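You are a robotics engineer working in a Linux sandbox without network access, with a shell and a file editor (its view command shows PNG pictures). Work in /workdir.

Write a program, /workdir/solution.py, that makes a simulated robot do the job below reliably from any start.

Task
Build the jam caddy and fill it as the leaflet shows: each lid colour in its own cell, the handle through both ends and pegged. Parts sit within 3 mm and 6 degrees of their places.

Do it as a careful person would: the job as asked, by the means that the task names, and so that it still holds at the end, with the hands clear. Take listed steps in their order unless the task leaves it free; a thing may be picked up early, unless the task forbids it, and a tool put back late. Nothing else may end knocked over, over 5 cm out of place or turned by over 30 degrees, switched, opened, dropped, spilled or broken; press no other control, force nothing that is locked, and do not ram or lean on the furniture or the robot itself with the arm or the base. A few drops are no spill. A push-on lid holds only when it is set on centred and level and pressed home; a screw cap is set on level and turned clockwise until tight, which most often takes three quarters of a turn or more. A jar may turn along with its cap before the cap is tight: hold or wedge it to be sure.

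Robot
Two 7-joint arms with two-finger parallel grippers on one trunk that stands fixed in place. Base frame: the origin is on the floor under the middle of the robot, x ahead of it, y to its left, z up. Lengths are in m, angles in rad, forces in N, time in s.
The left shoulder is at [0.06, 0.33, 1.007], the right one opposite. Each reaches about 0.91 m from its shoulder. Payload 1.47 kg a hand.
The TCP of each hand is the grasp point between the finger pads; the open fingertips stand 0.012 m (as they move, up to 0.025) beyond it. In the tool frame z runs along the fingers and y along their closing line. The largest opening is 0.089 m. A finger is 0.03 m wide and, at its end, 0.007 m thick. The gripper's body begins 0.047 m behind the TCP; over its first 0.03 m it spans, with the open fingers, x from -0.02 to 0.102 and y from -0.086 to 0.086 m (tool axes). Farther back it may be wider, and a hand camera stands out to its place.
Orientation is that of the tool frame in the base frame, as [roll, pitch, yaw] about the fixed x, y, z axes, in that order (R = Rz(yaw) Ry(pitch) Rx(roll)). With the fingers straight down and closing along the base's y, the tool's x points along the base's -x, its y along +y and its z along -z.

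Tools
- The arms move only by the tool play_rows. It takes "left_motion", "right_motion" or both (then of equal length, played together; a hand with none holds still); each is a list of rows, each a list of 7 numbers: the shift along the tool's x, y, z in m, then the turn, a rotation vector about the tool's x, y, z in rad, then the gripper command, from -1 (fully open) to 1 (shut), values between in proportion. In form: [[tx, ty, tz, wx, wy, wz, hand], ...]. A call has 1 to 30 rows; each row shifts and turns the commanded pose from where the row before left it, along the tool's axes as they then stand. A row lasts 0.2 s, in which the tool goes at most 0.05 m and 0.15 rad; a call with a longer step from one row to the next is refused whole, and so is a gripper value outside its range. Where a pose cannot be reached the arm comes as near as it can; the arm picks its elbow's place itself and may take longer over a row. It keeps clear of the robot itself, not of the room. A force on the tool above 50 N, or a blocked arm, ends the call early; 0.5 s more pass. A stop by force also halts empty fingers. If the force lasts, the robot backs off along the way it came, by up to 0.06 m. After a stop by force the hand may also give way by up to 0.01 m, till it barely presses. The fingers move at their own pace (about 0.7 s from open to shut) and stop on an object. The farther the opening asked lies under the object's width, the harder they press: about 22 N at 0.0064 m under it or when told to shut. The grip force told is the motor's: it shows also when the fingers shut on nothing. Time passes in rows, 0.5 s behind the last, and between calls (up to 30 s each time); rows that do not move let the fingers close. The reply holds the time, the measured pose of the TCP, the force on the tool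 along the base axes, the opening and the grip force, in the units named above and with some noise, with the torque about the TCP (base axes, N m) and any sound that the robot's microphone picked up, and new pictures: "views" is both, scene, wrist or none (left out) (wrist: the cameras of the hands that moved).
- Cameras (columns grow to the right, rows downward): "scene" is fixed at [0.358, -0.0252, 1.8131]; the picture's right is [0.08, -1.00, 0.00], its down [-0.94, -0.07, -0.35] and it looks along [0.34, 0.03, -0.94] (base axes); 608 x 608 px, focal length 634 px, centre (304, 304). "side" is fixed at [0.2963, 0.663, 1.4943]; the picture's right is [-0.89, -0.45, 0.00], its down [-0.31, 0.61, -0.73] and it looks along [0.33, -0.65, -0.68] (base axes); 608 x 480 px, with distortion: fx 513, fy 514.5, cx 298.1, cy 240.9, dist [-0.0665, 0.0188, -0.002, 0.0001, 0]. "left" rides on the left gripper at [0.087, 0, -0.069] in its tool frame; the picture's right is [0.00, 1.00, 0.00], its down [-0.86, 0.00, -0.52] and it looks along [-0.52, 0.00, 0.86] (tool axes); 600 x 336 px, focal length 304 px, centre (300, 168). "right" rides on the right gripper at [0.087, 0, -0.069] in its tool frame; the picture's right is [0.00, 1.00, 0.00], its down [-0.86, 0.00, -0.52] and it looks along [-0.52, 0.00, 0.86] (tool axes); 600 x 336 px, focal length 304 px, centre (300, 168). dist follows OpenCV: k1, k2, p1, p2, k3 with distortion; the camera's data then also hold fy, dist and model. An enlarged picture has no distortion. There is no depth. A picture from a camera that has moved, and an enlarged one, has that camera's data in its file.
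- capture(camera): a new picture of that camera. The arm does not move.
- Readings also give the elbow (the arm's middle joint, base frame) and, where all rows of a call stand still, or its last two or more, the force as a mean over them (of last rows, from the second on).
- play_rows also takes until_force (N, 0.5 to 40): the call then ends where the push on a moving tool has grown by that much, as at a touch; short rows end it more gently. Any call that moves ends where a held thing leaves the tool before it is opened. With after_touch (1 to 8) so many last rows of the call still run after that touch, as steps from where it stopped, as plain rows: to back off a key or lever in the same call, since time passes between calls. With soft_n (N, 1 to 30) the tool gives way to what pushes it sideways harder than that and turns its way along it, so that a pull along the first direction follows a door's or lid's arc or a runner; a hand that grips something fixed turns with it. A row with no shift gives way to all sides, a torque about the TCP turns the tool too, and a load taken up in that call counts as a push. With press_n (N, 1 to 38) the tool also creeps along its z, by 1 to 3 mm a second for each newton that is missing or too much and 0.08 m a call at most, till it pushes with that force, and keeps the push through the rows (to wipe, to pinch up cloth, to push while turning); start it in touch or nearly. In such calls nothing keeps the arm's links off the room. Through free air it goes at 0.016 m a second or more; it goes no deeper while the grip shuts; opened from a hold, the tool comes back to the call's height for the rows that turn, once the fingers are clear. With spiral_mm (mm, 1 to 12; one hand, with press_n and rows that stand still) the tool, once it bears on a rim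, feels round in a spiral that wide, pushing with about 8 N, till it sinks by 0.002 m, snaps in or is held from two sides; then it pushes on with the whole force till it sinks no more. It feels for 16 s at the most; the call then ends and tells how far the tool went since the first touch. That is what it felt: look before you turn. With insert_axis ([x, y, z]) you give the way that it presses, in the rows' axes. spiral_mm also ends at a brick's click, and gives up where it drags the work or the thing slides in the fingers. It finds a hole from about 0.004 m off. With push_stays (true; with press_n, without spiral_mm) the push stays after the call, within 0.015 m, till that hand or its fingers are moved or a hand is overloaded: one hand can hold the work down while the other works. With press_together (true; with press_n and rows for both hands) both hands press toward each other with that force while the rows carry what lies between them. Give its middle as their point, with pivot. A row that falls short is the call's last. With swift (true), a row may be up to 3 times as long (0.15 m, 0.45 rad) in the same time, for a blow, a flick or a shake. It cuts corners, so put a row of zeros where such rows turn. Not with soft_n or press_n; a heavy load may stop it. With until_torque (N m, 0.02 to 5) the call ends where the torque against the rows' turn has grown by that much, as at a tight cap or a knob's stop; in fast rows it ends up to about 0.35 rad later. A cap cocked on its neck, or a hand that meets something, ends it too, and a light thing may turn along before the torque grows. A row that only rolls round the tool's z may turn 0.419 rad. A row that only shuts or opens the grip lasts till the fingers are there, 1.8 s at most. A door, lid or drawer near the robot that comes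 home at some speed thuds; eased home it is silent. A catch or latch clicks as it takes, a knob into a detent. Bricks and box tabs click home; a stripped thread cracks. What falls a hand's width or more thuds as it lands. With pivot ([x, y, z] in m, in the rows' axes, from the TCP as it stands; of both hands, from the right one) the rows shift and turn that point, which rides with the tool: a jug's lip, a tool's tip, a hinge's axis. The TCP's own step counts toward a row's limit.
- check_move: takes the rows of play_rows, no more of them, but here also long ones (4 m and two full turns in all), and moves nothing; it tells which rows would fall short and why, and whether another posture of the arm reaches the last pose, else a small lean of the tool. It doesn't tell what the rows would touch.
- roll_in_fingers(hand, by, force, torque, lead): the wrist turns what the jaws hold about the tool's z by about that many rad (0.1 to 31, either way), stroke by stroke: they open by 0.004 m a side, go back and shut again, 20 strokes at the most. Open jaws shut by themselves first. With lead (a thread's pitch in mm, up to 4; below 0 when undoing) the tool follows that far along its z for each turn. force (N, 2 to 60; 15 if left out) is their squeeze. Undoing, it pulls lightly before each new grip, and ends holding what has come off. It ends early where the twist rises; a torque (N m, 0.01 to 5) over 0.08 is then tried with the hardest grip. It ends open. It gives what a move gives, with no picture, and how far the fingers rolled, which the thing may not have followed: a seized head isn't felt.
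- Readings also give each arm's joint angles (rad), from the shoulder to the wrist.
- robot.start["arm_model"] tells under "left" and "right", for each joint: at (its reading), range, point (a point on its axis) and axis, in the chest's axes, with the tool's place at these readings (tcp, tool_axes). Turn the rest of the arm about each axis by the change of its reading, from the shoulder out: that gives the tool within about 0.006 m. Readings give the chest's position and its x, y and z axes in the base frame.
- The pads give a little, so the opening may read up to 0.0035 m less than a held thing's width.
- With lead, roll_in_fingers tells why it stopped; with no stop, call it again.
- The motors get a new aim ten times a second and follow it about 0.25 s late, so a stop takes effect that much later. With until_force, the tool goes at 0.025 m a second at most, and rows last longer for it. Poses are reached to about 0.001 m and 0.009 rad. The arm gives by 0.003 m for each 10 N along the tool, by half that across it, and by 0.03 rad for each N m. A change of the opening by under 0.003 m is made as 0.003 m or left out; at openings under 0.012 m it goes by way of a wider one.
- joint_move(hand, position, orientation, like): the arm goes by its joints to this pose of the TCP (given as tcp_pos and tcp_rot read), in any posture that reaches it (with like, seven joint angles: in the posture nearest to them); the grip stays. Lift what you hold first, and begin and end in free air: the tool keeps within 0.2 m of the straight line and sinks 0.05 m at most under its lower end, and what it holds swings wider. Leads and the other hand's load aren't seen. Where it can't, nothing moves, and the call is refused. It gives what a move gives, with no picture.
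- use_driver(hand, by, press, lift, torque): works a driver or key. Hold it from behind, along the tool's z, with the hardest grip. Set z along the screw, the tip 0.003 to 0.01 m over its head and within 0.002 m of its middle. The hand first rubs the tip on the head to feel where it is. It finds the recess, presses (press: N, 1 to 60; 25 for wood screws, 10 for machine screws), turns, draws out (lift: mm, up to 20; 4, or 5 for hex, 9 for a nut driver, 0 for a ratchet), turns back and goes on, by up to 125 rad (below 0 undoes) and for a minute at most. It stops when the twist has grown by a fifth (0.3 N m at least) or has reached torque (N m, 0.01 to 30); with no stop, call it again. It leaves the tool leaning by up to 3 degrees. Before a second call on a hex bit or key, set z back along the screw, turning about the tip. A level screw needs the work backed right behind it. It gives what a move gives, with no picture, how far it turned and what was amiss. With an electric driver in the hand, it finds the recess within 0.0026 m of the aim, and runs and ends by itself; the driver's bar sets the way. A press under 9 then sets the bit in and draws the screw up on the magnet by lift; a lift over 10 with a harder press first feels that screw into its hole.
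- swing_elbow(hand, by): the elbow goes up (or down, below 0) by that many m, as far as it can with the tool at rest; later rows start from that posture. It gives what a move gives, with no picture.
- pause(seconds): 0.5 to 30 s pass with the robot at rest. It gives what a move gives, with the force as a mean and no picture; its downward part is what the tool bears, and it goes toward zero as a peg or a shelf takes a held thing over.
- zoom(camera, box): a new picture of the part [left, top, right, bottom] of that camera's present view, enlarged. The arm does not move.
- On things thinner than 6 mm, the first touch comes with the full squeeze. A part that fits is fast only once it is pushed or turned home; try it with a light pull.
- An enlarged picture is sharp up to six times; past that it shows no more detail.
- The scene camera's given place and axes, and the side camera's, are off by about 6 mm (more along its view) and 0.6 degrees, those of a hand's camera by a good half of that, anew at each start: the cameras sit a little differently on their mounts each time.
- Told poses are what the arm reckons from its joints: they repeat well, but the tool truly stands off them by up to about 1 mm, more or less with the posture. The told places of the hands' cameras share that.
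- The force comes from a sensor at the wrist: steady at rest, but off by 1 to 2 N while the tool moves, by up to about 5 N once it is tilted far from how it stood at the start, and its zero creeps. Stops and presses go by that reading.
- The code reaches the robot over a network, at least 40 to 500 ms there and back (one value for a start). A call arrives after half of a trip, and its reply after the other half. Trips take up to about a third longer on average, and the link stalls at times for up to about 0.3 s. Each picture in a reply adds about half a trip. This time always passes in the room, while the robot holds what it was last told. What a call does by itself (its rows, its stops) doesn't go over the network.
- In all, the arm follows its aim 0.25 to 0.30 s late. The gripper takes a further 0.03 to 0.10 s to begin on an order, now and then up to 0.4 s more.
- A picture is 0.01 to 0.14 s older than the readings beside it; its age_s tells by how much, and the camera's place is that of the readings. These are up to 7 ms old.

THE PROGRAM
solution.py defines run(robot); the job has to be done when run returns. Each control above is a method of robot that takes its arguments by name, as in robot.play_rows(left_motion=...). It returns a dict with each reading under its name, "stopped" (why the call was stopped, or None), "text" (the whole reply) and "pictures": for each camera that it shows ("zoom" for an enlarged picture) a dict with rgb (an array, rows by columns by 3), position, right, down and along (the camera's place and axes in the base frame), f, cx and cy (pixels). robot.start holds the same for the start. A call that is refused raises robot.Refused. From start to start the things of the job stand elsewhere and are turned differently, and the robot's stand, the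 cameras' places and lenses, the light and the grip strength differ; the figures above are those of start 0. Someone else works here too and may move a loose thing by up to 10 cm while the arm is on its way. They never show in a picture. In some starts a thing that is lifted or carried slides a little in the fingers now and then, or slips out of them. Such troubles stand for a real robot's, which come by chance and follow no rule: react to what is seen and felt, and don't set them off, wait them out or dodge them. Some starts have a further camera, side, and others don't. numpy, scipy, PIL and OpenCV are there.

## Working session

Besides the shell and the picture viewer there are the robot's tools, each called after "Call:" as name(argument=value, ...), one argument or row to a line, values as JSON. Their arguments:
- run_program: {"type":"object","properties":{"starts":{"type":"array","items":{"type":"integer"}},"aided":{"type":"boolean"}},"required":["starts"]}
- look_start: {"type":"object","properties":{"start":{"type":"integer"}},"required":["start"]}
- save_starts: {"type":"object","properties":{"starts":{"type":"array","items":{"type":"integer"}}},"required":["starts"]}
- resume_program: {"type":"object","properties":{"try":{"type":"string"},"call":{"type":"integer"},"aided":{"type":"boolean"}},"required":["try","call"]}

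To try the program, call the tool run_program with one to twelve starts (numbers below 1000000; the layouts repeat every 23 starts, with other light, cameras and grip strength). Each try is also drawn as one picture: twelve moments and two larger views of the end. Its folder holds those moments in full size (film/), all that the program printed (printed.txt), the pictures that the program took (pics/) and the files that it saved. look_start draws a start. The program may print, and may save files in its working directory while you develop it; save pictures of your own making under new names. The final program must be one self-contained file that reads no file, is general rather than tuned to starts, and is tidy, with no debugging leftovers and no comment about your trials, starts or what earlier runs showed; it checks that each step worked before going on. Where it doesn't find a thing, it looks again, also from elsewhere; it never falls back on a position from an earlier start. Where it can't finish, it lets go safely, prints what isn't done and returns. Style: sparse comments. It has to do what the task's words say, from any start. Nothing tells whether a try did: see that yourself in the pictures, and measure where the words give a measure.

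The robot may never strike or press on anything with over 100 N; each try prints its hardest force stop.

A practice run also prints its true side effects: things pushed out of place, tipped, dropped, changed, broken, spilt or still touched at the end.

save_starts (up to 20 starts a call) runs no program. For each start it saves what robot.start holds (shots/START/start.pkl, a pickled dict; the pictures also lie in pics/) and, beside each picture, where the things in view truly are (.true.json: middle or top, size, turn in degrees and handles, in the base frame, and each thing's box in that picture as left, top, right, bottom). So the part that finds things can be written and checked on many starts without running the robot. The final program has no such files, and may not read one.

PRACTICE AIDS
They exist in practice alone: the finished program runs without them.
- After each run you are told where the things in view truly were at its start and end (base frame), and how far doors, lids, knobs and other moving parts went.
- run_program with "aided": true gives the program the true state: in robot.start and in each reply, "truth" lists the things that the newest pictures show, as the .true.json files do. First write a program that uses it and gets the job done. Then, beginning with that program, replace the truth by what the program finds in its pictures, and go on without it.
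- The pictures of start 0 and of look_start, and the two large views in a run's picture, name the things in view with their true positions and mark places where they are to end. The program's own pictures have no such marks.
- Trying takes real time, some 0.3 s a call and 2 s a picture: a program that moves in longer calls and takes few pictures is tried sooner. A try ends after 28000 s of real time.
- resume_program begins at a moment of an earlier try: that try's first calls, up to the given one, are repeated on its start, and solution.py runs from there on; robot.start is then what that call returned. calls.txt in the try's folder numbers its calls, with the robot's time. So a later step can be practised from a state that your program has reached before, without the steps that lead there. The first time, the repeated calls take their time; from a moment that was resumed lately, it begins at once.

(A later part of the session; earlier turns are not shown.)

```bash
cd /workdir; sed -n 481,940p src/5_job.py
```

```text
            rack.pose = thing.pose
        T, seen = thing.pose @ inv(planned) @ T, thing.pose
        hand.grip(width + play)
        near = withdrawn(T, 35, slant)
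        hand.move(near, guard=None if self.roomy(hand, near) else 6)
        if not self.glance(hand, thing, 0):
            hand.move(hand.within_reach(withdrawn(T, 75, slant)))
            if not self.glance(hand, thing, 0):
                return False
        hand.move(T, guard=6)
        if norm((hand.pose - T)[:3, 3]) < 3.5 and hand.pinch(width, loosely):
            thing.pose = seen
            return True
        hand.move(hand.within_reach(withdrawn(hand.aim, 75, slant)), stride=15)
        return False

    def draw_frame_near(self, tolerance=13):
        """Slide the frame to the near edge of the board, where both hands reach all of it."""
        frame, goal = self.frame, shift(*apply(self.board.pose, WORKPLACE))
        for _ in range(6):
            frame.pose = frame.pose @ turn(z=180 * round(heading(frame.pose) / 180))
            if apart(frame.shape, frame.pose, goal) < tolerance:
                return
            _, hand, H = cheapest((-min(40, hand.spare_reach(frame.pose @ H)), hand, H)
                                  for lean in (20, 30, 40, 50) for hand in self.hands if not hand.load
                                  for H in [shift(0, 89.3 * hand.sign, PEAK) @ tool(180, lean)])
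            self.park(self.other(hand))
            if self.approach(hand, frame, 7.9, frame.pose @ H, play=37):
                end = shift(*goal[:2, 3], frame.pose[2, 3])
                hand.move(*(T @ inv(frame.pose) @ hand.aim for T in (shift(0.7 * (frame.pose - end)[0, 3]) @ end, end)),
                          stride=12)
                frame.pose = end
                hand.grip(30)
                hand.move(raised(hand.aim, 70))
                hand.grip(OPEN)
                self.behold(hand, frame)
        raise Trouble("the frame cannot be brought within reach")

    def take(self, thing):
        """Pick a loose thing up; one that lies awkwardly is first moved to a free spot. Returns the hand."""
        for _ in range(3):
            choice = self.choose(thing) if thing.misses < 4 else None
            hand, width, T, slant, held = choice or self.choose_anyhow(thing)
            if self.on_own_side(hand, T):
                self.watch(self.other(hand), thing)
            else:
                self.park(self.other(hand))
            if self.approach(hand, thing, width, T, 16 if choice else 12, slant, loosely=not choice):
                hand.hold(thing, held, width)
                way, start = -T[:3, 2] if slant else UP, hand.pose
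                if not hand.step(25 * way, stride=8, guard=12) and (hand.pose - start)[:3, 3] @ way < 20:
                    self.release(hand, None, slant)
                    break
                hand.move(hand.within_reach(shift(*(50 * way)) @ hand.aim), stride=20)
                thing.misses = 0
                if choice:
                    return hand
                self.set_down(hand)
                self.locate(thing)
            else:
                thing.misses += 1
        self.lose(thing)
        raise Trouble(f"the fingers do not get hold of the {thing.name}")

    def hand_over(self, giver, thing, M, width, H):
        """Pass the held thing to the other hand, which takes it from a better side. Returns that hand."""
        taker = self.other(giver)
        self.park(taker)
        self.travel(giver, M @ inv(thing.pose))
        taker.grip(width + 16)
        self.travel(taker, M @ H @ shift(z=-90))
        views = [self.rig.look(hand.side) for hand in self.hands]
        views.append(self.rig.look("scene", apply(M, thing.shape.corners)))
        seen = scan(views, thing, self.world, span(6, 1.5), span(12, 1.5), span(6, 1.5), 0, 0, 0)
        settle(views, thing, self.world, [(thing.pose, COARSE), (seen, FINE)], 6 * (2,))
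        T = self.place(thing) @ H
        taker.move(T @ shift(z=-45))
        if not (taker.move(T, guard=4) and taker.pinch(width, loosely=True)):
            taker.move(T @ shift(z=-90))
            self.park(taker)
            raise Trouble(f"the {thing.name} does not pass to the other hand")
        giver.load = None
        taker.hold(thing, inv(H), width)
        giver.grip(giver.opening + 12)
        giver.move(giver.aim @ shift(z=-90), stride=15)
        self.park(giver)
        giver.grip(OPEN)
        return taker

    def fetch(self, thing):
        """Get the thing into a hand that can set it in. Returns the hand and the goal, spun to suit."""
        hand = self.rig.hands.get(thing.parent) or self.take(thing)
        for _ in range(4):
            cost, goal, _ = self.ending(hand, thing, hand.width, inv(thing.pose))
            if cost < USELESS + 5:
                if not self.on_own_side(hand, hand.pose):
                    self.park(hand)
                self.watch(self.other(hand), thing)
                return hand, goal
            meeting = self.meeting(hand, thing)
            if not meeting:
                break
            hand = self.hand_over(hand, thing, *meeting)
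        self.set_down(hand)
        raise Trouble(f"the {thing.name} is not the right way up")

    # ------------------------------------------------------------ setting in

    def line_up(self, hand, thing, where, way=-UP, point=(0, 0, 0)):
        """Look and correct until the held thing stands at where(), judged at that point of it."""
        for _ in range(3):
            self.inspect(hand, thing)
            off = apart(thing.shape, self.place(thing), where())
            if off > 2.5 and not hand.move(where() @ inv(thing.pose), guard=5):
                hand.step(-6 * way)
                continue
            hand.trim(where() @ inv(thing.pose), apply(thing.pose, point), way)
            if off < 4:
                break

    def ease(self, hand, way, lead, across):
        """Feel the held thing past a rim that lies lead ahead; where it catches, try beside."""
        calm, origin, aimed = hand.feel(), hand.pose[:3, 3], hand.aim[:3, 3]
        nudges, depth, clear = iter(NUDGES), lead + 2, 0
        while clear < 2:
            arrived = hand.step(way * round(depth - (hand.aim[:3, 3] - aimed) @ way), stride=3, guard=3, rest=3)
            push = (calm - hand.force) @ way if arrived else np.inf
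            if push < 0.7:
                clear, depth = clear + 1, depth + 2
                continue
            nudge = next(nudges, None)
            if nudge is None:
                return False
            back = hand.aim if push < 1.5 else shift(*(-2 * way)) @ hand.aim
            aside = (origin + nudge @ across - hand.pose[:3, 3]) * (np.abs(way) < 0.5)
            hand.move(back, shift(*aside) @ back)
            clear = -1
        return True

    def seat(self, hand, thing, goal):
        """Lower the held thing into its place.

        The long divider passes between the ends askew. A short one first straddles it beside the notch.
        """
        entry, rim = RIMS[thing.kind]
        last, swing = SHORT.get(thing.kind, (0, 0, 0))[2], 22 * (thing.kind == "long divider")
        beside = -4 * np.sign(goal[1, 3]) * (thing.kind == "short divider")

        def over(height, angle=0.0):
            return self.place(thing.base) @ shift(0, beside, height) @ goal @ turn(z=angle)

        def level():
            return (inv(over(0)) @ self.place(thing))[2, 3]

        self.travel(hand, self.above(hand, over(entry, swing) @ inv(thing.pose)))
        self.inspect(hand, thing)
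        if thing.kind == "peg" and self.misfit(thing.base)[0] > IN_PLACE:
            raise Trouble("the handle has shifted")
        hand.move(over(110 if swing else entry + 20, swing) @ inv(thing.pose))
        hand.move(over(entry + 1, swing) @ inv(thing.pose), guard=5)
        if swing:
            self.inspect(hand, thing)
            hand.move(over(entry + 1) @ inv(thing.pose), guard=5)
        for _ in range(2):
            self.line_up(hand, thing, lambda: over(entry))
            entered = self.ease(hand, -UP, round(level() - rim), AHEAD if beside else LEVEL)
            if entered and beside:
                hand.step((0, -beside, 0), stride=2, guard=5)
                entered = self.ease(hand, -UP, round(level() - NOTCH_Z), LEVEL)
            if entered:
                if thing.kind == "peg":
                    self.centre_handle(hand, thing.base)
                hand.step(UP * (last - level() - (0 if last else 3)), stride=10, guard=3 if last else 6)
                if level() < max(last + 2.5, 6):
                    return
            hand.step(UP * (entry + 3 - level()), stride=10)
        raise Trouble(f"the {thing.name} does not go in")

    def centre_handle(self, hand, bar):
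        """Draw the handle along by the peg that has entered it, so that the peg's head clears the end."""
        off, before = (inv(self.frame.pose) @ self.place(bar))[1, 3], hand.pose
        if abs(off) > 0.6:
            hand.step(self.frame.pose[:3, 1] * -round(off), stride=2, guard=4)
            bar.pose = shift(y=(hand.pose - before)[:3, 3] @ self.frame.pose[:3, 1]) @ bar.pose

    def release(self, hand, parent, slant=False):
        thing, hand.load = hand.load, None
        self.attach(thing, parent)
        hand.grip(hand.opening + 8)
        hand.move(hand.within_reach(withdrawn(hand.aim, 50, slant)), stride=15)
        hand.grip(OPEN)

    def thread(self, bar):
        """Pass the handle through both ends from the right. Returns the hand."""
        hand, goal = self.right, bar.goal

        def short_by(distance):
            return self.frame.pose @ shift(y=-distance) @ goal

        def to_go():
            return -(inv(self.frame.pose) @ self.place(bar))[1, 3]

        def push(distance, **options):
            return hand.step(self.frame.pose[:3, 1] * distance, stride=5, **options)

        hole = apply(inv(self.place(bar)) @ self.frame.pose, (0, -GABLE_OUT, HOLE_Z)) - bar.shape.middle
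        if hand.load or norm(hole[::2]) > 6 or abs(hole[1]) > 119:
            hand, goal = self.fetch(bar)
            self.travel(hand, short_by(119 + GABLE_OUT + 25) @ inv(bar.pose))
            self.inspect(hand, bar)
        else:
            bar.pose = bar.pose @ self.misfit(bar)[1]
            self.take_end(bar)
            hand.move(short_by(to_go()) @ inv(bar.pose), guard=8)
        tip = apply(inv(goal), (0, 119, HOLE_Z))
        try:
            for face in (119 + GABLE_OUT, 119 - GABLE_IN):
                for attempt in range(4):
                    if to_go() < face - 3:
                        break
                    if attempt == 3:
                        raise Trouble("the handle does not go through")
                    hand.move(short_by(face + 6) @ inv(bar.pose), stride=10, guard=8)
                    self.line_up(hand, bar, lambda: short_by(face + 4), self.frame.pose[:3, 1], tip)
                    if self.ease(hand, self.frame.pose[:3, 1], round(to_go() - face + 2), UPRIGHT):
                        break
                    push(to_go() - face - 6)
        except Trouble:
            if hand.load:
                push(to_go() - 119 - GABLE_OUT - 15, guard=10)
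            raise
        room = -GABLE_OUT - 20 - apply(inv(self.frame.pose) @ hand.pose, (0, 0, tip_reach(16)))[1]
        if room < to_go():
            push(room, guard=8)
            self.release(hand, self.frame)
            self.take_end(bar)
        try:
            for _ in range(4):
                push(round(to_go()), guard=10)
                self.inspect(hand, bar)
                if abs(to_go()) < 0.7:
                    break
        finally:
            if hand.load:
                self.release(hand, self.frame)
        return hand

    def take_end(self, bar):
        """Pinch the right end of the handle where it stands out of the frame."""
        hand, too_far = self.right, max(0.0, (inv(self.frame.pose) @ self.place(bar))[1, 3])
        self.watch(self.left, bar)
        T = self.place(bar) @ self.misfit(bar)[1] @ turn(z=180) @ grasp(16.0, -2, 115 + too_far, 10)
        self.travel(hand, raised(T, 40))
        hand.grip(30)
        if not (hand.move(T, guard=6) and hand.pinch(16.0)):
            raise Trouble("the handle's end is not between the fingers")
        hand.hold(bar, inv(hand.pose) @ self.place(bar), 16.0)

    def centre_jar(self, hand, jar):
        """Slide a jar that has been knocked aside to the middle of its cell."""
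        cost, _, T = cheapest(self.ending(hand, jar, *choice) for choice in grasps("jar", TOP))
        if cost < USELESS + 5:
            self.travel(hand, raised(T, 50))
            hand.grip(53)
            if hand.move(shift(*(self.place(jar) - self.frame.pose @ jar.goal)[:2, 3]) @ T, guard=6) and hand.pinch(45):
                hand.move(T, guard=3)
                hand.grip(53)
                jar.pose = jar.goal
            hand.move(withdrawn(hand.aim, 50), stride=15)
            hand.grip(OPEN)

    def sits(self, hand, thing):
        """Whether a thing that was let go shows at its goal, below which it cannot be."""
        self.inspect(hand, thing)
        x, y, z = (thing.pose - thing.goal)[:3, 3]
        if thing.kind == "jar" and np.hypot(x, y) > 2.1 and self.misfit(thing)[0] < 7:
            self.centre_jar(hand, thing)
            self.inspect(hand, thing)
        if thing.kind == "peg" and abs(y) > 2.5 > np.hypot(x, z):  # It is down in its hole, so the handle has slid.
            thing.base.pose, thing.pose = thing.base.pose @ shift(y=y), shift(y=-y) @ thing.pose
            self.inspect(hand, thing)
        thing.pose = raised(thing.pose, max(0.0, (thing.goal - thing.pose)[2, 3]))
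        return self.misfit(thing)[0] < IN_PLACE

    def confirm(self, hand, thing):
        """See that a thing sits at its goal, if need be from further off, and count it as done."""
        expected = thing.pose
        with suppress(Trouble):
            if self.sits(hand, thing):
                return self.accept(thing)
        thing.pose = expected
        self.watch(hand, thing)
        if self.sits(hand, thing):
            return self.accept(thing)
        if thing.kind in PLAY:
            self.attach(thing, None)
        raise Trouble(f"the {thing.name} does not sit in its place")

    def accept(self, thing):
        thing.pose = thing.pose @ self.misfit(thing)[1]
        self.attach(thing, thing.base)
        self.done.append(thing)

    def set_in(self, thing):
        """Bring a part to its goal from wherever it is."""
        if thing.kind == "peg" and self.misfit(thing.base)[0] > IN_PLACE:
            if self.right.load is thing:
                self.set_down(self.right)
            self.thread(thing.base)
        if thing not in self.world:
            self.recover(thing)
        if thing.parent is None and self.misfit(thing)[0] < IN_PLACE:
            return self.accept(thing)
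        if thing.kind == "handle":
            hand = self.thread(thing)
        else:
            hand, goal = self.fetch(thing)
            self.seat(hand, thing, goal)
            self.release(hand, thing.base)
            if thing.kind == "peg":  # It drops the last of the way.
                thing.pose = goal
        self.watch(self.other(hand), thing)
        self.confirm(hand, thing)

    def review(self, thing):
        """Look at a jar or a peg once more, from outside, and set it right if it has been disturbed."""
        if thing not in self.done:
            return self.set_in(thing)
        if thing.kind == "peg" and abs(thing.base.pose[1, 3]) > 1.3:
            self.thread(thing.base)
        for hand, peg in zip(self.hands, self.parts[-2:]):
            self.watch(hand, peg if thing.kind == "peg" else thing)
        self.done.remove(thing)
        self.confirm(self.right if thing.kind == "jar" else self.nearest_hand(self.place(thing)[:3, 3]), thing)

    # ------------------------------------------------------------ the whole

    def prepare(self):
        """Find everything, fetch the frame, and list the parts with their goals in the leaflet's order."""
        self.survey()
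        plan = self.read_leaflet()
        for hand in self.hands:
            self.calibrate(hand, 1)
        self.draw_frame_near()
        for hand in sorted(self.hands, key=lambda hand: -hand.pose[0, 3]):
            self.calibrate(hand, 4)
        self.calibrate_scene()
        self.draw_frame_near()
        things, parts = self.find_parts(), []

        def add(name, base, goal):
            thing = next(t for t in things if t.name == name and t not in parts)
            thing.base, thing.goal, thing.home = base, goal, thing.pose[:3, 3]
            parts.append(thing)
            return thing

        for side in BOTH:
            add("slat", self.frame, shift(side * SLAT_X, 0, FLOOR))
        spine = add("long divider", self.frame, shift(z=FLOOR))
        for side in BOTH:
            add("short divider", spine, shift(y=-side * NOTCH_Y) @ turn(z=90))
        for (row, column), colour in plan.items():
            add(f"{colour} jar", self.frame, shift((2 * row - 1) * CELL_X, (column - 1) * CELL_Y, FLOOR))
        bar = add("handle", self.frame, shift(z=HOLE_Z - 8))
        for side in BOTH:
            add("peg", bar, shift(0, side * PEG_Y, 16 - PEG_SHAFT))
        self.parts = parts

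    def clear_hands(self):
        """Note what has fallen, and take both hands up and out of the way."""
        for thing in [t for t in self.world if t.parent and t not in (*self.done, self.left.load, self.right.load)]:
            self.lose(thing)
        for hand in sorted(self.hands, key=lambda hand: hand.pose[2, 3]):
            if not hand.load:
                hand.grip(max(hand.opening + 8, 20))
            if hand.pose[0, 3] > 500 and not hand.move(self.above(hand, hand.aim), guard=10):
                raise Trouble(f"the {hand.side} hand does not come free")
            self.park(hand)
            if not hand.load:
                hand.grip(OPEN)

    def free_spot(self, hand):
        """The tool's pose that stands what it holds on a free part of the board, or tips it off its head there."""
        thing, options = hand.load, []
        others = [(o.shape, self.place(o)) for o in self.world if o not in (thing, self.board)]
        on_its_head = thing.kind in ROUND and tilt(self.place(thing)) > 135
        for yaw, lean in itertools.product(range(90, 271, 45), (40,) if on_its_head else (0, 20)):
            S = turn(y=-lean) @ turn(z=yaw - heading(hand.pose)) @ hand.pose
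            corners = apply(S @ thing.pose, thing.shape.corners)
            S = shift(*-corners.mean(0)[:2], -corners[:, 2].min()) @ S
            for x, y in itertools.product(range(-20, int(np.ptp(corners[:, 0]) / 2) - 245, -20), range(0, 421, 20)):
                T = self.board.pose @ shift(x, y * hand.sign) @ S
                if hand.spare_reach(T) > 30:
                    gaps = np.array([gap(thing.shape, T @ thing.pose, *other) for other in others])
                    stretch = max(0, 50 - max(h.spare_reach(shift(*T[:3, 3]) @ POINT_DOWN) for h in self.hands))
                    options.append((sum(30 - gaps) / 4 + 50 * (gaps.min() < 5) + stretch / 4 + lean / 10
                                    + abs(y - 200) / 200, T))
        return cheapest((cost + self.strain(hand, raised(T, 5), hand.opening + 8, thing), T)
                        for cost, T in sorted(options, key=lambda option: option[0])[:200])[1]

    def set_down(self, hand):
        """Put down what the hand holds, and leave it to settle as it will."""
        thing, T = hand.load, self.free_spot(hand)
        self.park(self.other(hand))
        self.travel(hand, raised(T, 40))
        hand.move(raised(T, -25), guard=4)
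        self.release(hand, None)
        self.lose(thing)

    def insist(self, step, *arguments):
        for attempts_left in range(5, -1, -1):
            try:
                if attempts_left < 5:
                    self.clear_hands()
                    if self.parts:
                        self.check_frame()
                return step(*arguments)
            except Trouble as trouble:
                if not attempts_left:
                    raise
                print(f"Trying again: {trouble}.")

    def finish(self):
        """Leave nothing in the hands, and the hands clear."""
        for hand in self.hands:
            try:
                if hand.load:
                    self.clear_hands()
                    self.set_down(hand)
            except Trouble:
                if hand.load:
                    hand.move(raised(hand.aim, BOARD_Z - hand.aim[2, 3]), guard=4)
                    self.release(hand, None)
        self.clear_hands()

    def run(self):
        try:
            self.insist(self.prepare)
            for part in self.parts:
                self.insist(self.set_in, part)
                alike = [other for other in self.parts if other.kind == part.kind]
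                if part.kind in ROUND and part is alike[-1]:
                    for other in alike:
                        self.insist(self.review, other)
            print("The caddy is built and filled.")
        except Exception as error:
            names = [part.name for part in self.parts if part not in self.done] or ["every part"]
            print(f"Not done, because {error}. Still to be set in: {', '.join(names)}.")
        try:
            self.finish()
        except Trouble as trouble:
            print(f"The hands are not clear: {trouble}.")


def run(robot):
    Job(robot).run()
```

```bash
cd /workdir; cat src/1_geometry.py src/3_arm.py
```

```text
"""Build the jam caddy and fill it as its leaflet shows. Lengths in mm, angles in degrees."""
import itertools
from contextlib import suppress
from functools import cached_property, lru_cache

import cv2
import numpy as np
from scipy.spatial import ConvexHull
from scipy.spatial.transform import Rotation

# ---------------------------------------------------------------- poses (4 x 4)

norm = np.linalg.norm
inv = np.linalg.inv
UP = np.array([0.0, 0.0, 1.0])


def unit(v):
    return v / max(norm(v), 1e-9)


def span(reach, step):
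    return np.arange(-(reach // step), reach // step + 1) * step


def twist(v):
    """Pose from a shift and a rotation vector, or poses from rows of them."""
    v = np.array(v, float)
    T = np.tile(np.eye(4), v.shape[:-1] + (1, 1))
    T[..., :3, :3] = Rotation.from_rotvec(v[..., 3:], degrees=True).as_matrix()
    T[..., :3, 3] = v[..., :3]
    return T


def untwist(T):
    return np.r_[T[:3, 3], Rotation.from_matrix(T[:3, :3]).as_rotvec(degrees=True)]


def shift(x=0.0, y=0.0, z=0.0):
    T = np.eye(4)
    T[:3, 3] = x, y, z
    return T


def turn(x=0.0, y=0.0, z=0.0):
    return twist([0, 0, 0, x, y, z])


def about(point, T):
    return shift(*point) @ T @ shift(*-np.asarray(point))


def apply(T, points):
    return np.asarray(points, float) @ T[..., :3, :3].swapaxes(-1, -2) + (T[:3, 3] if T.ndim == 2 else T[:, None, :3, 3])


def heading(T):
    """Turn of a thing's long (y) axis about the vertical."""
    return np.degrees(np.arctan2(-T[0, 1], T[1, 1]))


def tilt(T):
    return np.degrees(np.arccos(np.clip(T[2, 2], -1, 1)))


def wrap(angle, period=360.0):
    return (angle + period / 2) % period - period / 2


def blend(A, B, t):
    d = untwist(inv(A) @ B)
    return A @ twist(d * t)


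# ---------------------------------------------------------------- shapes

def box(x0, x1, y0, y1, z0, z1):
    return np.array(list(itertools.product((x0, x1), (y0, y1), (z0, z1))), float)


def prism(outline, y0, y1):
    return np.array([(x, y, z) for x, z in outline for y in (y0, y1)], float)


def lathe(*profile, sides=32):
    a = np.arange(sides) * 2 * np.pi / sides
    return np.vstack([np.c_[r * np.cos(a), r * np.sin(a), np.full(sides, z)] for r, z in profile])


class Shape:
    """A union of convex solids, with sample points along its edges."""

    def __init__(self, solids, step=2.0, rings=()):
        hulls = [ConvexHull(s) for s in solids]
        self.solids = [s[h.vertices] for s, h in zip(solids, hulls)]
        self.planes = [np.unique(h.equations.round(5), axis=0) for h in hulls]
        self.balls = [(s.mean(0), norm(s - s.mean(0), axis=1).max()) for s in self.solids]
        self.corners = np.vstack(self.solids)
        self.middle = (self.corners.min(0) + self.corners.max(0)) / 2
        self.radius = norm(self.corners - self.middle, axis=1).max()
        core = self.middle + np.random.default_rng(0).uniform(-0.45, 0.45, (300, 3)) * np.ptp(self.corners, axis=0)
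        self.core = core[self.distance(core) < 0][:150]
        rows = []
        for h in hulls:
            for i, j in ((i, j) for i, near in enumerate(h.neighbors) for j in near if j > i):
                n1, n2 = h.equations[i, :3], h.equations[j, :3]
                if n1 @ n2 < 0.9999:
                    a, b = h.points[np.intersect1d(h.simplices[i], h.simplices[j])]
                    length = norm(b - a)
                    count = max(1, int(length / step))
                    for t in (np.arange(count) + 0.5) / count:
                        rows.append([*(a + t * (b - a)), *((b - a) / length), *n1, *n2,
                                     n1 @ n2 < 0.6, min(1.0, length / step)])
        rows = np.array(rows)
        P, N1, N2 = rows[:, :3], rows[:, 6:9], rows[:, 9:12]
        self.skin = np.vstack([P, self.corners])
        buried = (self.distance(P + 0.4 * N1 - 0.1 * N2) < 0) | (self.distance(P + 0.4 * N2 - 0.1 * N1) < 0)
        rows = [rows[~buried]]
        for centre, radius, up in rings:
            c, s = np.cos(np.arange(20) * np.pi / 10), np.sin(np.arange(20) * np.pi / 10)
            rows.append(np.c_[centre + radius * np.c_[c, s, 0 * c], -s, c, 0 * c,
                              np.tile([0, 0, up, 0, 0, up, 1, 1.5], (20, 1))])
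        rows = np.vstack(rows)
        self.points, self.tangents, self.n1, self.n2 = (rows[:, k:k + 3] for k in (0, 3, 6, 9))
        self.sharp, self.weight = rows[:, 12] > 0, rows[:, 13]

    def distance(self, points):
        """A lower bound of each point's distance; below 0 inside."""
        return np.min([(points @ p[:, :3].T + p[:, 3]).max(1) for p in self.planes], axis=0)

    def hides(self, points, eye, margin):
        hidden = np.zeros(len(points), bool)
        rays = eye - points
        length2 = (rays ** 2).sum(1)
        for planes, (centre, radius) in zip(self.planes, self.balls):
            if (planes[:, :3] @ eye + planes[:, 3]).max() < 8:
                continue
            t = np.clip(((centre - points) * rays).sum(1) / length2, 0, 1)
            k = np.flatnonzero((norm(points + t[:, None] * rays - centre, axis=1) < radius + 4) & ~hidden)
            if len(k):
                a = points[k] @ planes[:, :3].T + planes[:, 3] - margin
                b = rays[k] @ planes[:, :3].T
                t = -a / np.where(np.abs(b) < 1e-9, 1e-9, b)
                hidden[k] = np.where(b < 0, t, 0).max(1).clip(0) < np.where(b >= 0, t, 1).min(1).clip(None, 1)
        return hidden


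def gap(shape_a, pose_a, shape_b, pose_b):
    """Clearance between two placed shapes, up to 30."""
    best = 30.0
    for a, b, T in ((shape_a, shape_b, inv(pose_b) @ pose_a), (shape_b, shape_a, inv(pose_a) @ pose_b)):
        if norm(apply(T, a.middle) - b.middle) > a.radius + b.radius + best:
            break
        P = apply(T, a.skin)
        P = P[((P > b.corners.min(0) - best) & (P < b.corners.max(0) + best)).all(1)]
        if len(P):
            best = min(best, b.distance(P).min())
    return best


def apart(shape, A, B):
    return norm(apply(A, shape.corners) - apply(B, shape.corners), axis=1).max()


# The caddy's axes: x across it (away from the robot), y along it, z up from its underside.
BOARD_Z, BOARD_THICK, BOARD_HALF = 731.0, 9.0, np.array([260, 470])
FLOOR, WALL, PEAK = 8.0, 46.0, 127.8
GABLE_IN, GABLE_OUT = 85.4, 93.3
SLAT_X, NOTCH_Y, CELL_X, CELL_Y = 59.15, 27.85, 30.8, 55.65
NOTCH_Z, HOLE_Z, PEG_Y = 17.0, 108.7, 102.0
PLANK_H, JAR_H, PEG_SHAFT, PEG_H = 34.0, 58.0, 22.0, 40.0
BOTH = (1, -1)


def frame_solids():
    solids = [box(-70.4, 70.4, -GABLE_OUT, GABLE_OUT, 0, FLOOR)]
    for s in BOTH:
        inner, outer, rib = s * GABLE_IN, s * GABLE_OUT, s * 80.5
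        solids += [box(-70.2, 70.2, inner, outer, FLOOR, WALL),
                   prism([(-52.3, WALL), (52.3, WALL), (22, 99.9), (-22, 99.9)], inner, outer),
                   prism([(-22, 117.5), (22, 117.5), (15, PEAK), (-15, PEAK)], inner, outer)]
        for t in BOTH:
            solids += [box(t * 63.3, t * 70.2, rib, inner, FLOOR, WALL),
                       box(t * 6.5, t * 55.0, rib, inner, FLOOR, WALL),
                       box(t * 8.6, t * 22, inner, outer, 99.9, 117.5)]
    return solids


def rails(inner, half_length):
    return Shape([box(s * inner, s * (inner + 6.8), -half_length, half_length, 0, 12) for s in BOTH])


SHAPES = {
    "board": Shape([box(-1, 1, -1, 1, -1, 0) * (*BOARD_HALF, BOARD_THICK)], step=40),
    "frame": Shape(frame_solids()),
    "slat": Shape([np.vstack([box(-3.4, 3.4, -83.7, 83.7, 1, 33), box(-2.4, 2.4, -84.7, 84.7, 1, 33),
                              box(-2.4, 2.4, -83.7, 83.7, 0, PLANK_H)])]),
    "long divider": Shape([box(-5.9, 5.9, -84.7, 84.7, 0, 16.7), box(-5.9, 5.9, -24.2, 24.2, 16.7, PLANK_H)]
                          + [box(-5.9, 5.9, s * 31.5, s * 84.7, 16.7, PLANK_H) for s in BOTH]),
    "short divider": Shape([box(-2.9, 2.9, -54.5, 54.5, 17.3, PLANK_H)]
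                           + [box(-2.9, 2.9, s * 6.6, s * 54.5, 0, 17.3) for s in BOTH]),
    "jar": Shape([lathe((21, 0), (23, 2), (23, 43), (21, 45)), lathe((23, 45), (23, 57.3), (22.3, JAR_H))]),
    "handle": Shape([np.vstack([box(-8, 8, -116.7, 116.7, 2.1, 13.9), box(-5.9, 5.9, -116.7, 116.7, 0, 16),
                                box(-5.7, 5.7, -119, 119, 3.5, 12.5), box(-4.5, 4.5, -119, 119, 2.3, 13.7)])],
                    rings=[((0, s * PEG_Y, z), 3.3, up) for s in BOTH for z, up in ((16, 1), (0, -1))]),
    "peg": Shape([lathe((2, 0), (3, 2), (3, PEG_SHAFT), sides=16),
                  lathe((6.8, PEG_SHAFT), (6.8, PEG_H - 1.3), (5.5, PEG_H), sides=24)], step=1.0),
}
ROUND = ("jar", "peg")
# What bears a round thing's colour: the lid, the head.
MARKS = {"jar": Shape(SHAPES["jar"].solids[1:]), "peg": Shape(SHAPES["peg"].solids[1:])}
HOLDERS = {
    "slat": rails(4.4, 50), "long divider": rails(6.9, 50), "short divider": rails(3.9, 40),
    "handle": Shape([box(-15, 15, s * 66, s * 77, -10, 0) for s in BOTH]),
    "peg": Shape([lathe((10.5, -1), (10.5, 20))]),
}
# The standing leaflet and the wall on the right, in the board's axes.
SURROUNDINGS = Shape([prism([(75, 0), (220, 275), (230, 0)], -215, 215), box(-500, 300, -560, -520, 0, 700)], step=40)

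# ---------------------------------------------------------------- the hand

OPEN = 89.0
POINT_DOWN = turn(y=180)
HAND_CAMERA = shift(87, 0, -69) @ turn(y=-31.21) @ turn(z=90)


def tip_reach(opening):
    """How far the fingertips stand beyond the TCP."""
    return np.sqrt(58 ** 2 - (opening / 2 - 7) ** 2) - 33.1


@lru_cache(maxsize=None)
def hand_shape(opening):
    y, z = opening / 2, tip_reach(opening)
    corner_y, corner_z = np.interp(opening, (0, 46, OPEN), (55, 73, 87)), np.interp(opening, (0, OPEN), (-36, -62))
    solids = [np.vstack([box(-21, 21, -48, 48, -47, -48), box(-29, 29, -50, 50, -90, -91),
                         box(-38, 38, -44, 44, -145, -146)]),
              lathe((46, -146), (50, -290), sides=8),
              box(-56, -28, -17, 17, -120, -79),
              prism([(95, -63), (111, -86), (88, -98), (74, -75)], -14, 14),
              prism([(33, -126), (33, -112), (80, -82), (87, -92)], -6, 6)]
    for s in BOTH:
        knuckle = box(-1, 1, s * (y + 3), s * (y + 18), z - 52, z - 37)
        solids += [box(-15.5, 15.5, s * y, s * (y + 6.5), z - 38, z),
                   box(-8.5, 8.5, s * (y + 5), s * (y + 12.5), z - 40, z - 7),
                   np.vstack([knuckle * (13, 1, 1), box(-13, 13, s * 12, s * 28, -60, -55)]),
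                   np.vstack([knuckle * (8, 1, 1),
                              box(-8, 8, s * (corner_y - 10), s * corner_y, corner_z - 8, corner_z + 3),
                              box(-8, 8, s * 44, s * 50, corner_z - 25, corner_z - 20)])]
    return Shape(solids, step=4.0)


def hand_at(opening):
    return hand_shape(int(round(np.clip(opening, 0, OPEN))))


class Thing:
    """pose is in the axes of parent (the robot if None, a hand's name, another thing); goal in those of base."""

    def __init__(self, kind, pose, colour=None, shape=None, parent=None):
        self.kind, self.pose, self.colour, self.parent = kind, pose, colour, parent
        self.shape = shape or SHAPES[kind]
        self.name = f"{colour} jar" if kind == "jar" else kind
        self.base = self.goal = self.home = None
        self.misses = 0


# ---------------------------------------------------------------- the robot

UPPER_ARM, FOREARM, WRIST_BACK, WRIST_SIDE = 297.7, 351.2, 247.0, 76.0


class Trouble(Exception):
    """A step that could not be finished."""


def tool(yaw, lean=0.0):
    """Fingers down. At yaw 90 the camera is on the right, at 180 on the far side; leaning raises it."""
    return turn(z=yaw) @ POINT_DOWN @ turn(y=lean)


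def raised(T, height):
    return shift(z=height) @ T


def withdrawn(T, distance, slant=False):
    """The tool drawn back as straight up as its pads allow, or slantwise along its fingers."""
    way = -T[:3, 2] if slant else UP - T[2, 1] * T[:3, 1]
    return shift(*(distance * way / norm(way))) @ T


def camera_at(eye, target, yaw):
    """The tool's pose that points its camera from the eye at the target."""
    along = unit(target - eye)
    right = turn(z=yaw)[:3, 1]
    right = unit(right - along * (right @ along))
    T = shift(*eye)
    T[:3, :3] = np.c_[right, np.cross(along, right), along]
    return T @ inv(HAND_CAMERA)


def steps_between(A, B, stride):
    """Poses from A to B; the hand turns by way of yaw 180, where the wrist has room."""
    a, b = heading(A) % 360, heading(B) % 360
    RA, RB = turn(z=-a) @ shift(*-A[:3, 3]) @ A, turn(z=-b) @ shift(*-B[:3, 3]) @ B
    angle = abs(b - a) + norm(untwist(inv(RA) @ RB)[3:])
    count = max(1, int(np.ceil(max(norm(B[:3, 3] - A[:3, 3]) / stride, angle / 7.5))))
    return [shift(*(A[:3, 3] + t * (B[:3, 3] - A[:3, 3]))) @ turn(z=a + t * (b - a)) @ blend(RA, RB, t)
            for t in np.arange(1, count + 1) / count]


class Hand:
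    def __init__(self, rig, side, start):
        self.rig, self.side, self.sign = rig, side, 1 if side == "left" else -1
        self.shoulder = (np.array(start["chest position"]) + start["arm_model"][side]["point"][1]) * 1000
        self.command, self.load, self.width = -1.0, None, 0.0
        self.read(start)
        self.aim = self.pose

    def read(self, reply):
        if f"{self.side}_tcp_pos" in reply:
            self.pose = shift(*np.array(reply[f"{self.side}_tcp_pos"]) * 1000)
            self.pose[:3, :3] = Rotation.from_euler("xyz", reply[f"{self.side}_tcp_rot"]).as_matrix()
            self.opening = reply[f"{self.side}_width"] * 1000
            self.force = np.array(reply.get(f"{self.side}_mean force", reply[f"{self.side}_ft_force"]))
            self.joints = np.array(reply[f"{self.side}_joint angles"])
            self.elbow = np.array(reply[f"{self.side}_elbow"]) * 1000

    def wrist(self, T):
        """From the shoulder to the end of the forearm."""
        back = apply(T, (0, 0, -WRIST_BACK)) - self.shoulder
        return back - WRIST_SIDE * unit(back - T[:3, 2] * (back @ T[:3, 2]))

    def spare_reach(self, T):
        return UPPER_ARM + FOREARM - norm(self.wrist(T))

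    def wrist_bend(self, T):
        """The angle from the forearm to the tool, with the elbow on top. Near 0 the arm flails."""
        wrist = self.wrist(T)
        length = norm(wrist)
        corner = np.arccos(np.clip((length ** 2 + FOREARM ** 2 - UPPER_ARM ** 2) / (2 * length * FOREARM), -1, 1))
        pitch = np.arcsin(wrist[2] / length) - corner - 0.22
        return np.degrees(np.arccos(np.r_[np.cos(pitch) * unit(wrist[:2]), np.sin(pitch)] @ T[:3, 2]))

    def bearing(self, T):
        x, y, _ = apply(T, (0, 0, -WRIST_BACK)) - self.shoulder
        return np.degrees(np.arctan2(y, x))

    def wrist_turn(self, T):
        return heading(T) % 360 - 180 - self.bearing(T)

    def within_reach(self, T):
        while self.spare_reach(T) < 15:
            T = shift(*(5 * unit(self.shoulder[:2] - T[:2, 3]))) @ T
        return T

    def play(self, steps, guard=None):
        """Play rows. Tells whether they ended at a touch."""
        rows = [[*map(float, s[:3] / 1000), *map(float, np.radians(s[3:])), self.command] for s in steps]
        options = {f"{self.side}_motion": rows} | ({"until_force": guard} if guard else {})
        stopped = self.rig.call("play_rows", **options)["stopped"] or ""
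        if self.load and ("left the tool" in stopped or self.opening < self.width / 2):
            self.aim, thing, self.load = self.pose, self.load, None
            raise Trouble(f"the {thing.name} has slipped from the fingers")
        if "blocked" in stopped or (stopped and not guard and "left the tool" not in stopped):
            self.aim = self.pose
            raise Trouble(f"the {self.side} arm has met something")
        return bool(stopped)

    def move(self, *poses, stride=40.0, guard=None, rest=0):
        """Go through the poses, stopping at a push of guard newtons. Tells whether the hand got there."""
        path = [self.aim]
        for T in poses:
            path += steps_between(path[-1], T, stride)
        steps = [untwist(inv(A) @ B) for A, B in zip(path, path[1:])] + rest * [np.zeros(6)]
        stopped = any(self.play(steps[i:i + 30], guard) for i in range(0, len(steps), 30))
        passed = [blend(A, B, t) for A, B in zip(path, path[1:]) for t in np.linspace(0, 1, 41)] if stopped else path[-1:]
        aim = min(passed, key=lambda T: norm(untwist(inv(T) @ self.pose)))
        miss = untwist(inv(aim) @ self.pose)
        on_track = norm(miss[:3]) < 3.5 and norm(miss[3:]) < 1.5
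        self.aim = aim if on_track else self.pose
        return on_track and not stopped

    def step(self, by, **options):
        return self.move(shift(*by) @ self.aim, **options)

    def trim(self, T, point, way):
        """Bring a point of the tool as near to its place, across way, as the arm's steps of a millimetre allow."""
        for _ in range(2):
            angles = untwist(T @ inv(self.pose))[3:]
            angles[np.abs(angles) < 0.33] = 0
            swing = turn(*angles)
            off = apply(T, point) - self.pose[:3, 3] - apply(swing, self.pose[:3, :3] @ point)
            off = np.where(np.abs(off) < 0.6 + np.abs(way), 0, np.round(off))
            if not (off.any() or angles.any()):
                break
            self.move(shift(*(self.aim[:3, 3] + off)) @ swing @ shift(*-self.aim[:3, 3]) @ self.aim, guard=5)

    def feel(self):
        self.play(np.zeros((3, 6)))
        return self.force

    def grip(self, opening):
        self.command = float(np.clip(1 - 2 * opening / OPEN, -1, 1))
        self.play(np.zeros((1, 6)))

    def pinch(self, width, loosely=False):
        """Shut the fingers. Tells whether something of that width is between them; if not, they open again."""
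        before = self.opening
        self.grip(0)
        least, most = (2.5, width + 6) if loosely else (max(width - 3.5, width / 2), width + 2)
        if least < self.opening < most:
            return True
        self.grip(before)
        return False

    def hold(self, thing, pose, width):
        thing.parent, thing.pose, self.load, self.width = self.side, pose, thing, min(self.opening, width)

    def tuck(self):
        """Raise an elbow that has drifted outward."""
        outward = self.sign * unit(np.cross(UP, self.wrist(self.pose)))
        if (self.elbow - self.shoulder) @ outward > 50:
            self.rig.call("swing_elbow", hand=self.side, by=0.1)

    def repose(self, T):
        """Go to T by the joints, ending with the elbow on top."""
        turns = np.radians([-self.bearing(T), self.wrist_turn(T)]) * self.sign
        try:
            self.rig.call("joint_move", hand=self.side, position=(T[:3, 3] / 1000).tolist(),
                          orientation=Rotation.from_matrix(T[:3, :3]).as_euler("xyz").tolist(),
                          like=[float(turns[0]), 0.0, 0.0, 1.8, 0.0, 1.3, float(turns[1])])
        except Trouble:
            return False
        self.aim = self.pose
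        return norm(self.pose[:3, 3] - T[:3, 3]) < 10


class Rig:
    def __init__(self, robot):
        self.robot = robot
        self.hands = {side: Hand(self, side, robot.start) for side in ("left", "right")}
        self.mounts = {camera: Mount() for camera in ("scene", "left", "right")}
        self.lenses = {camera: View(camera, robot.start["pictures"][camera], mount, {})
                       for camera, mount in self.mounts.items()}

    def call(self, name, **arguments):
        try:
            reply = getattr(self.robot, name)(**arguments)
        except self.robot.Refused as refusal:
            raise Trouble(f"a call was refused ({refusal})") from refusal
        for hand in self.hands.values():
            hand.read(reply)
        return reply

    def look(self, camera, points=None, most=4.0):
        """A new picture, enlarged onto the points if any are given."""
        lens = self.lenses[camera]
        size = lens.size
        if points is not None:
            if camera in self.hands:
                lens.told = self.hands[camera].pose @ HAND_CAMERA
            uv = lens.project(points)[0].clip(0, lens.size)
            low, high = uv.min(0), uv.max(0)
            size = lens.size * np.clip(((high - low + 16) / lens.size).max(), 1 / most, 1)
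        if size[0] < 0.9 * lens.size[0]:
            corner = ((low + high - size) / 2).clip(0, lens.size - size)
            reply = self.call("zoom", camera=camera, box=[int(round(v)) for v in (*corner, *(corner + size))])
            picture = reply["pictures"]["zoom"]
        else:
            picture = self.call("capture", camera=camera)["pictures"][camera]
        view = View(camera, picture, lens.mount, {s: (h.pose, h.opening) for s, h in self.hands.items()}, lens)
        lens.cream = view.cream
        return view
```

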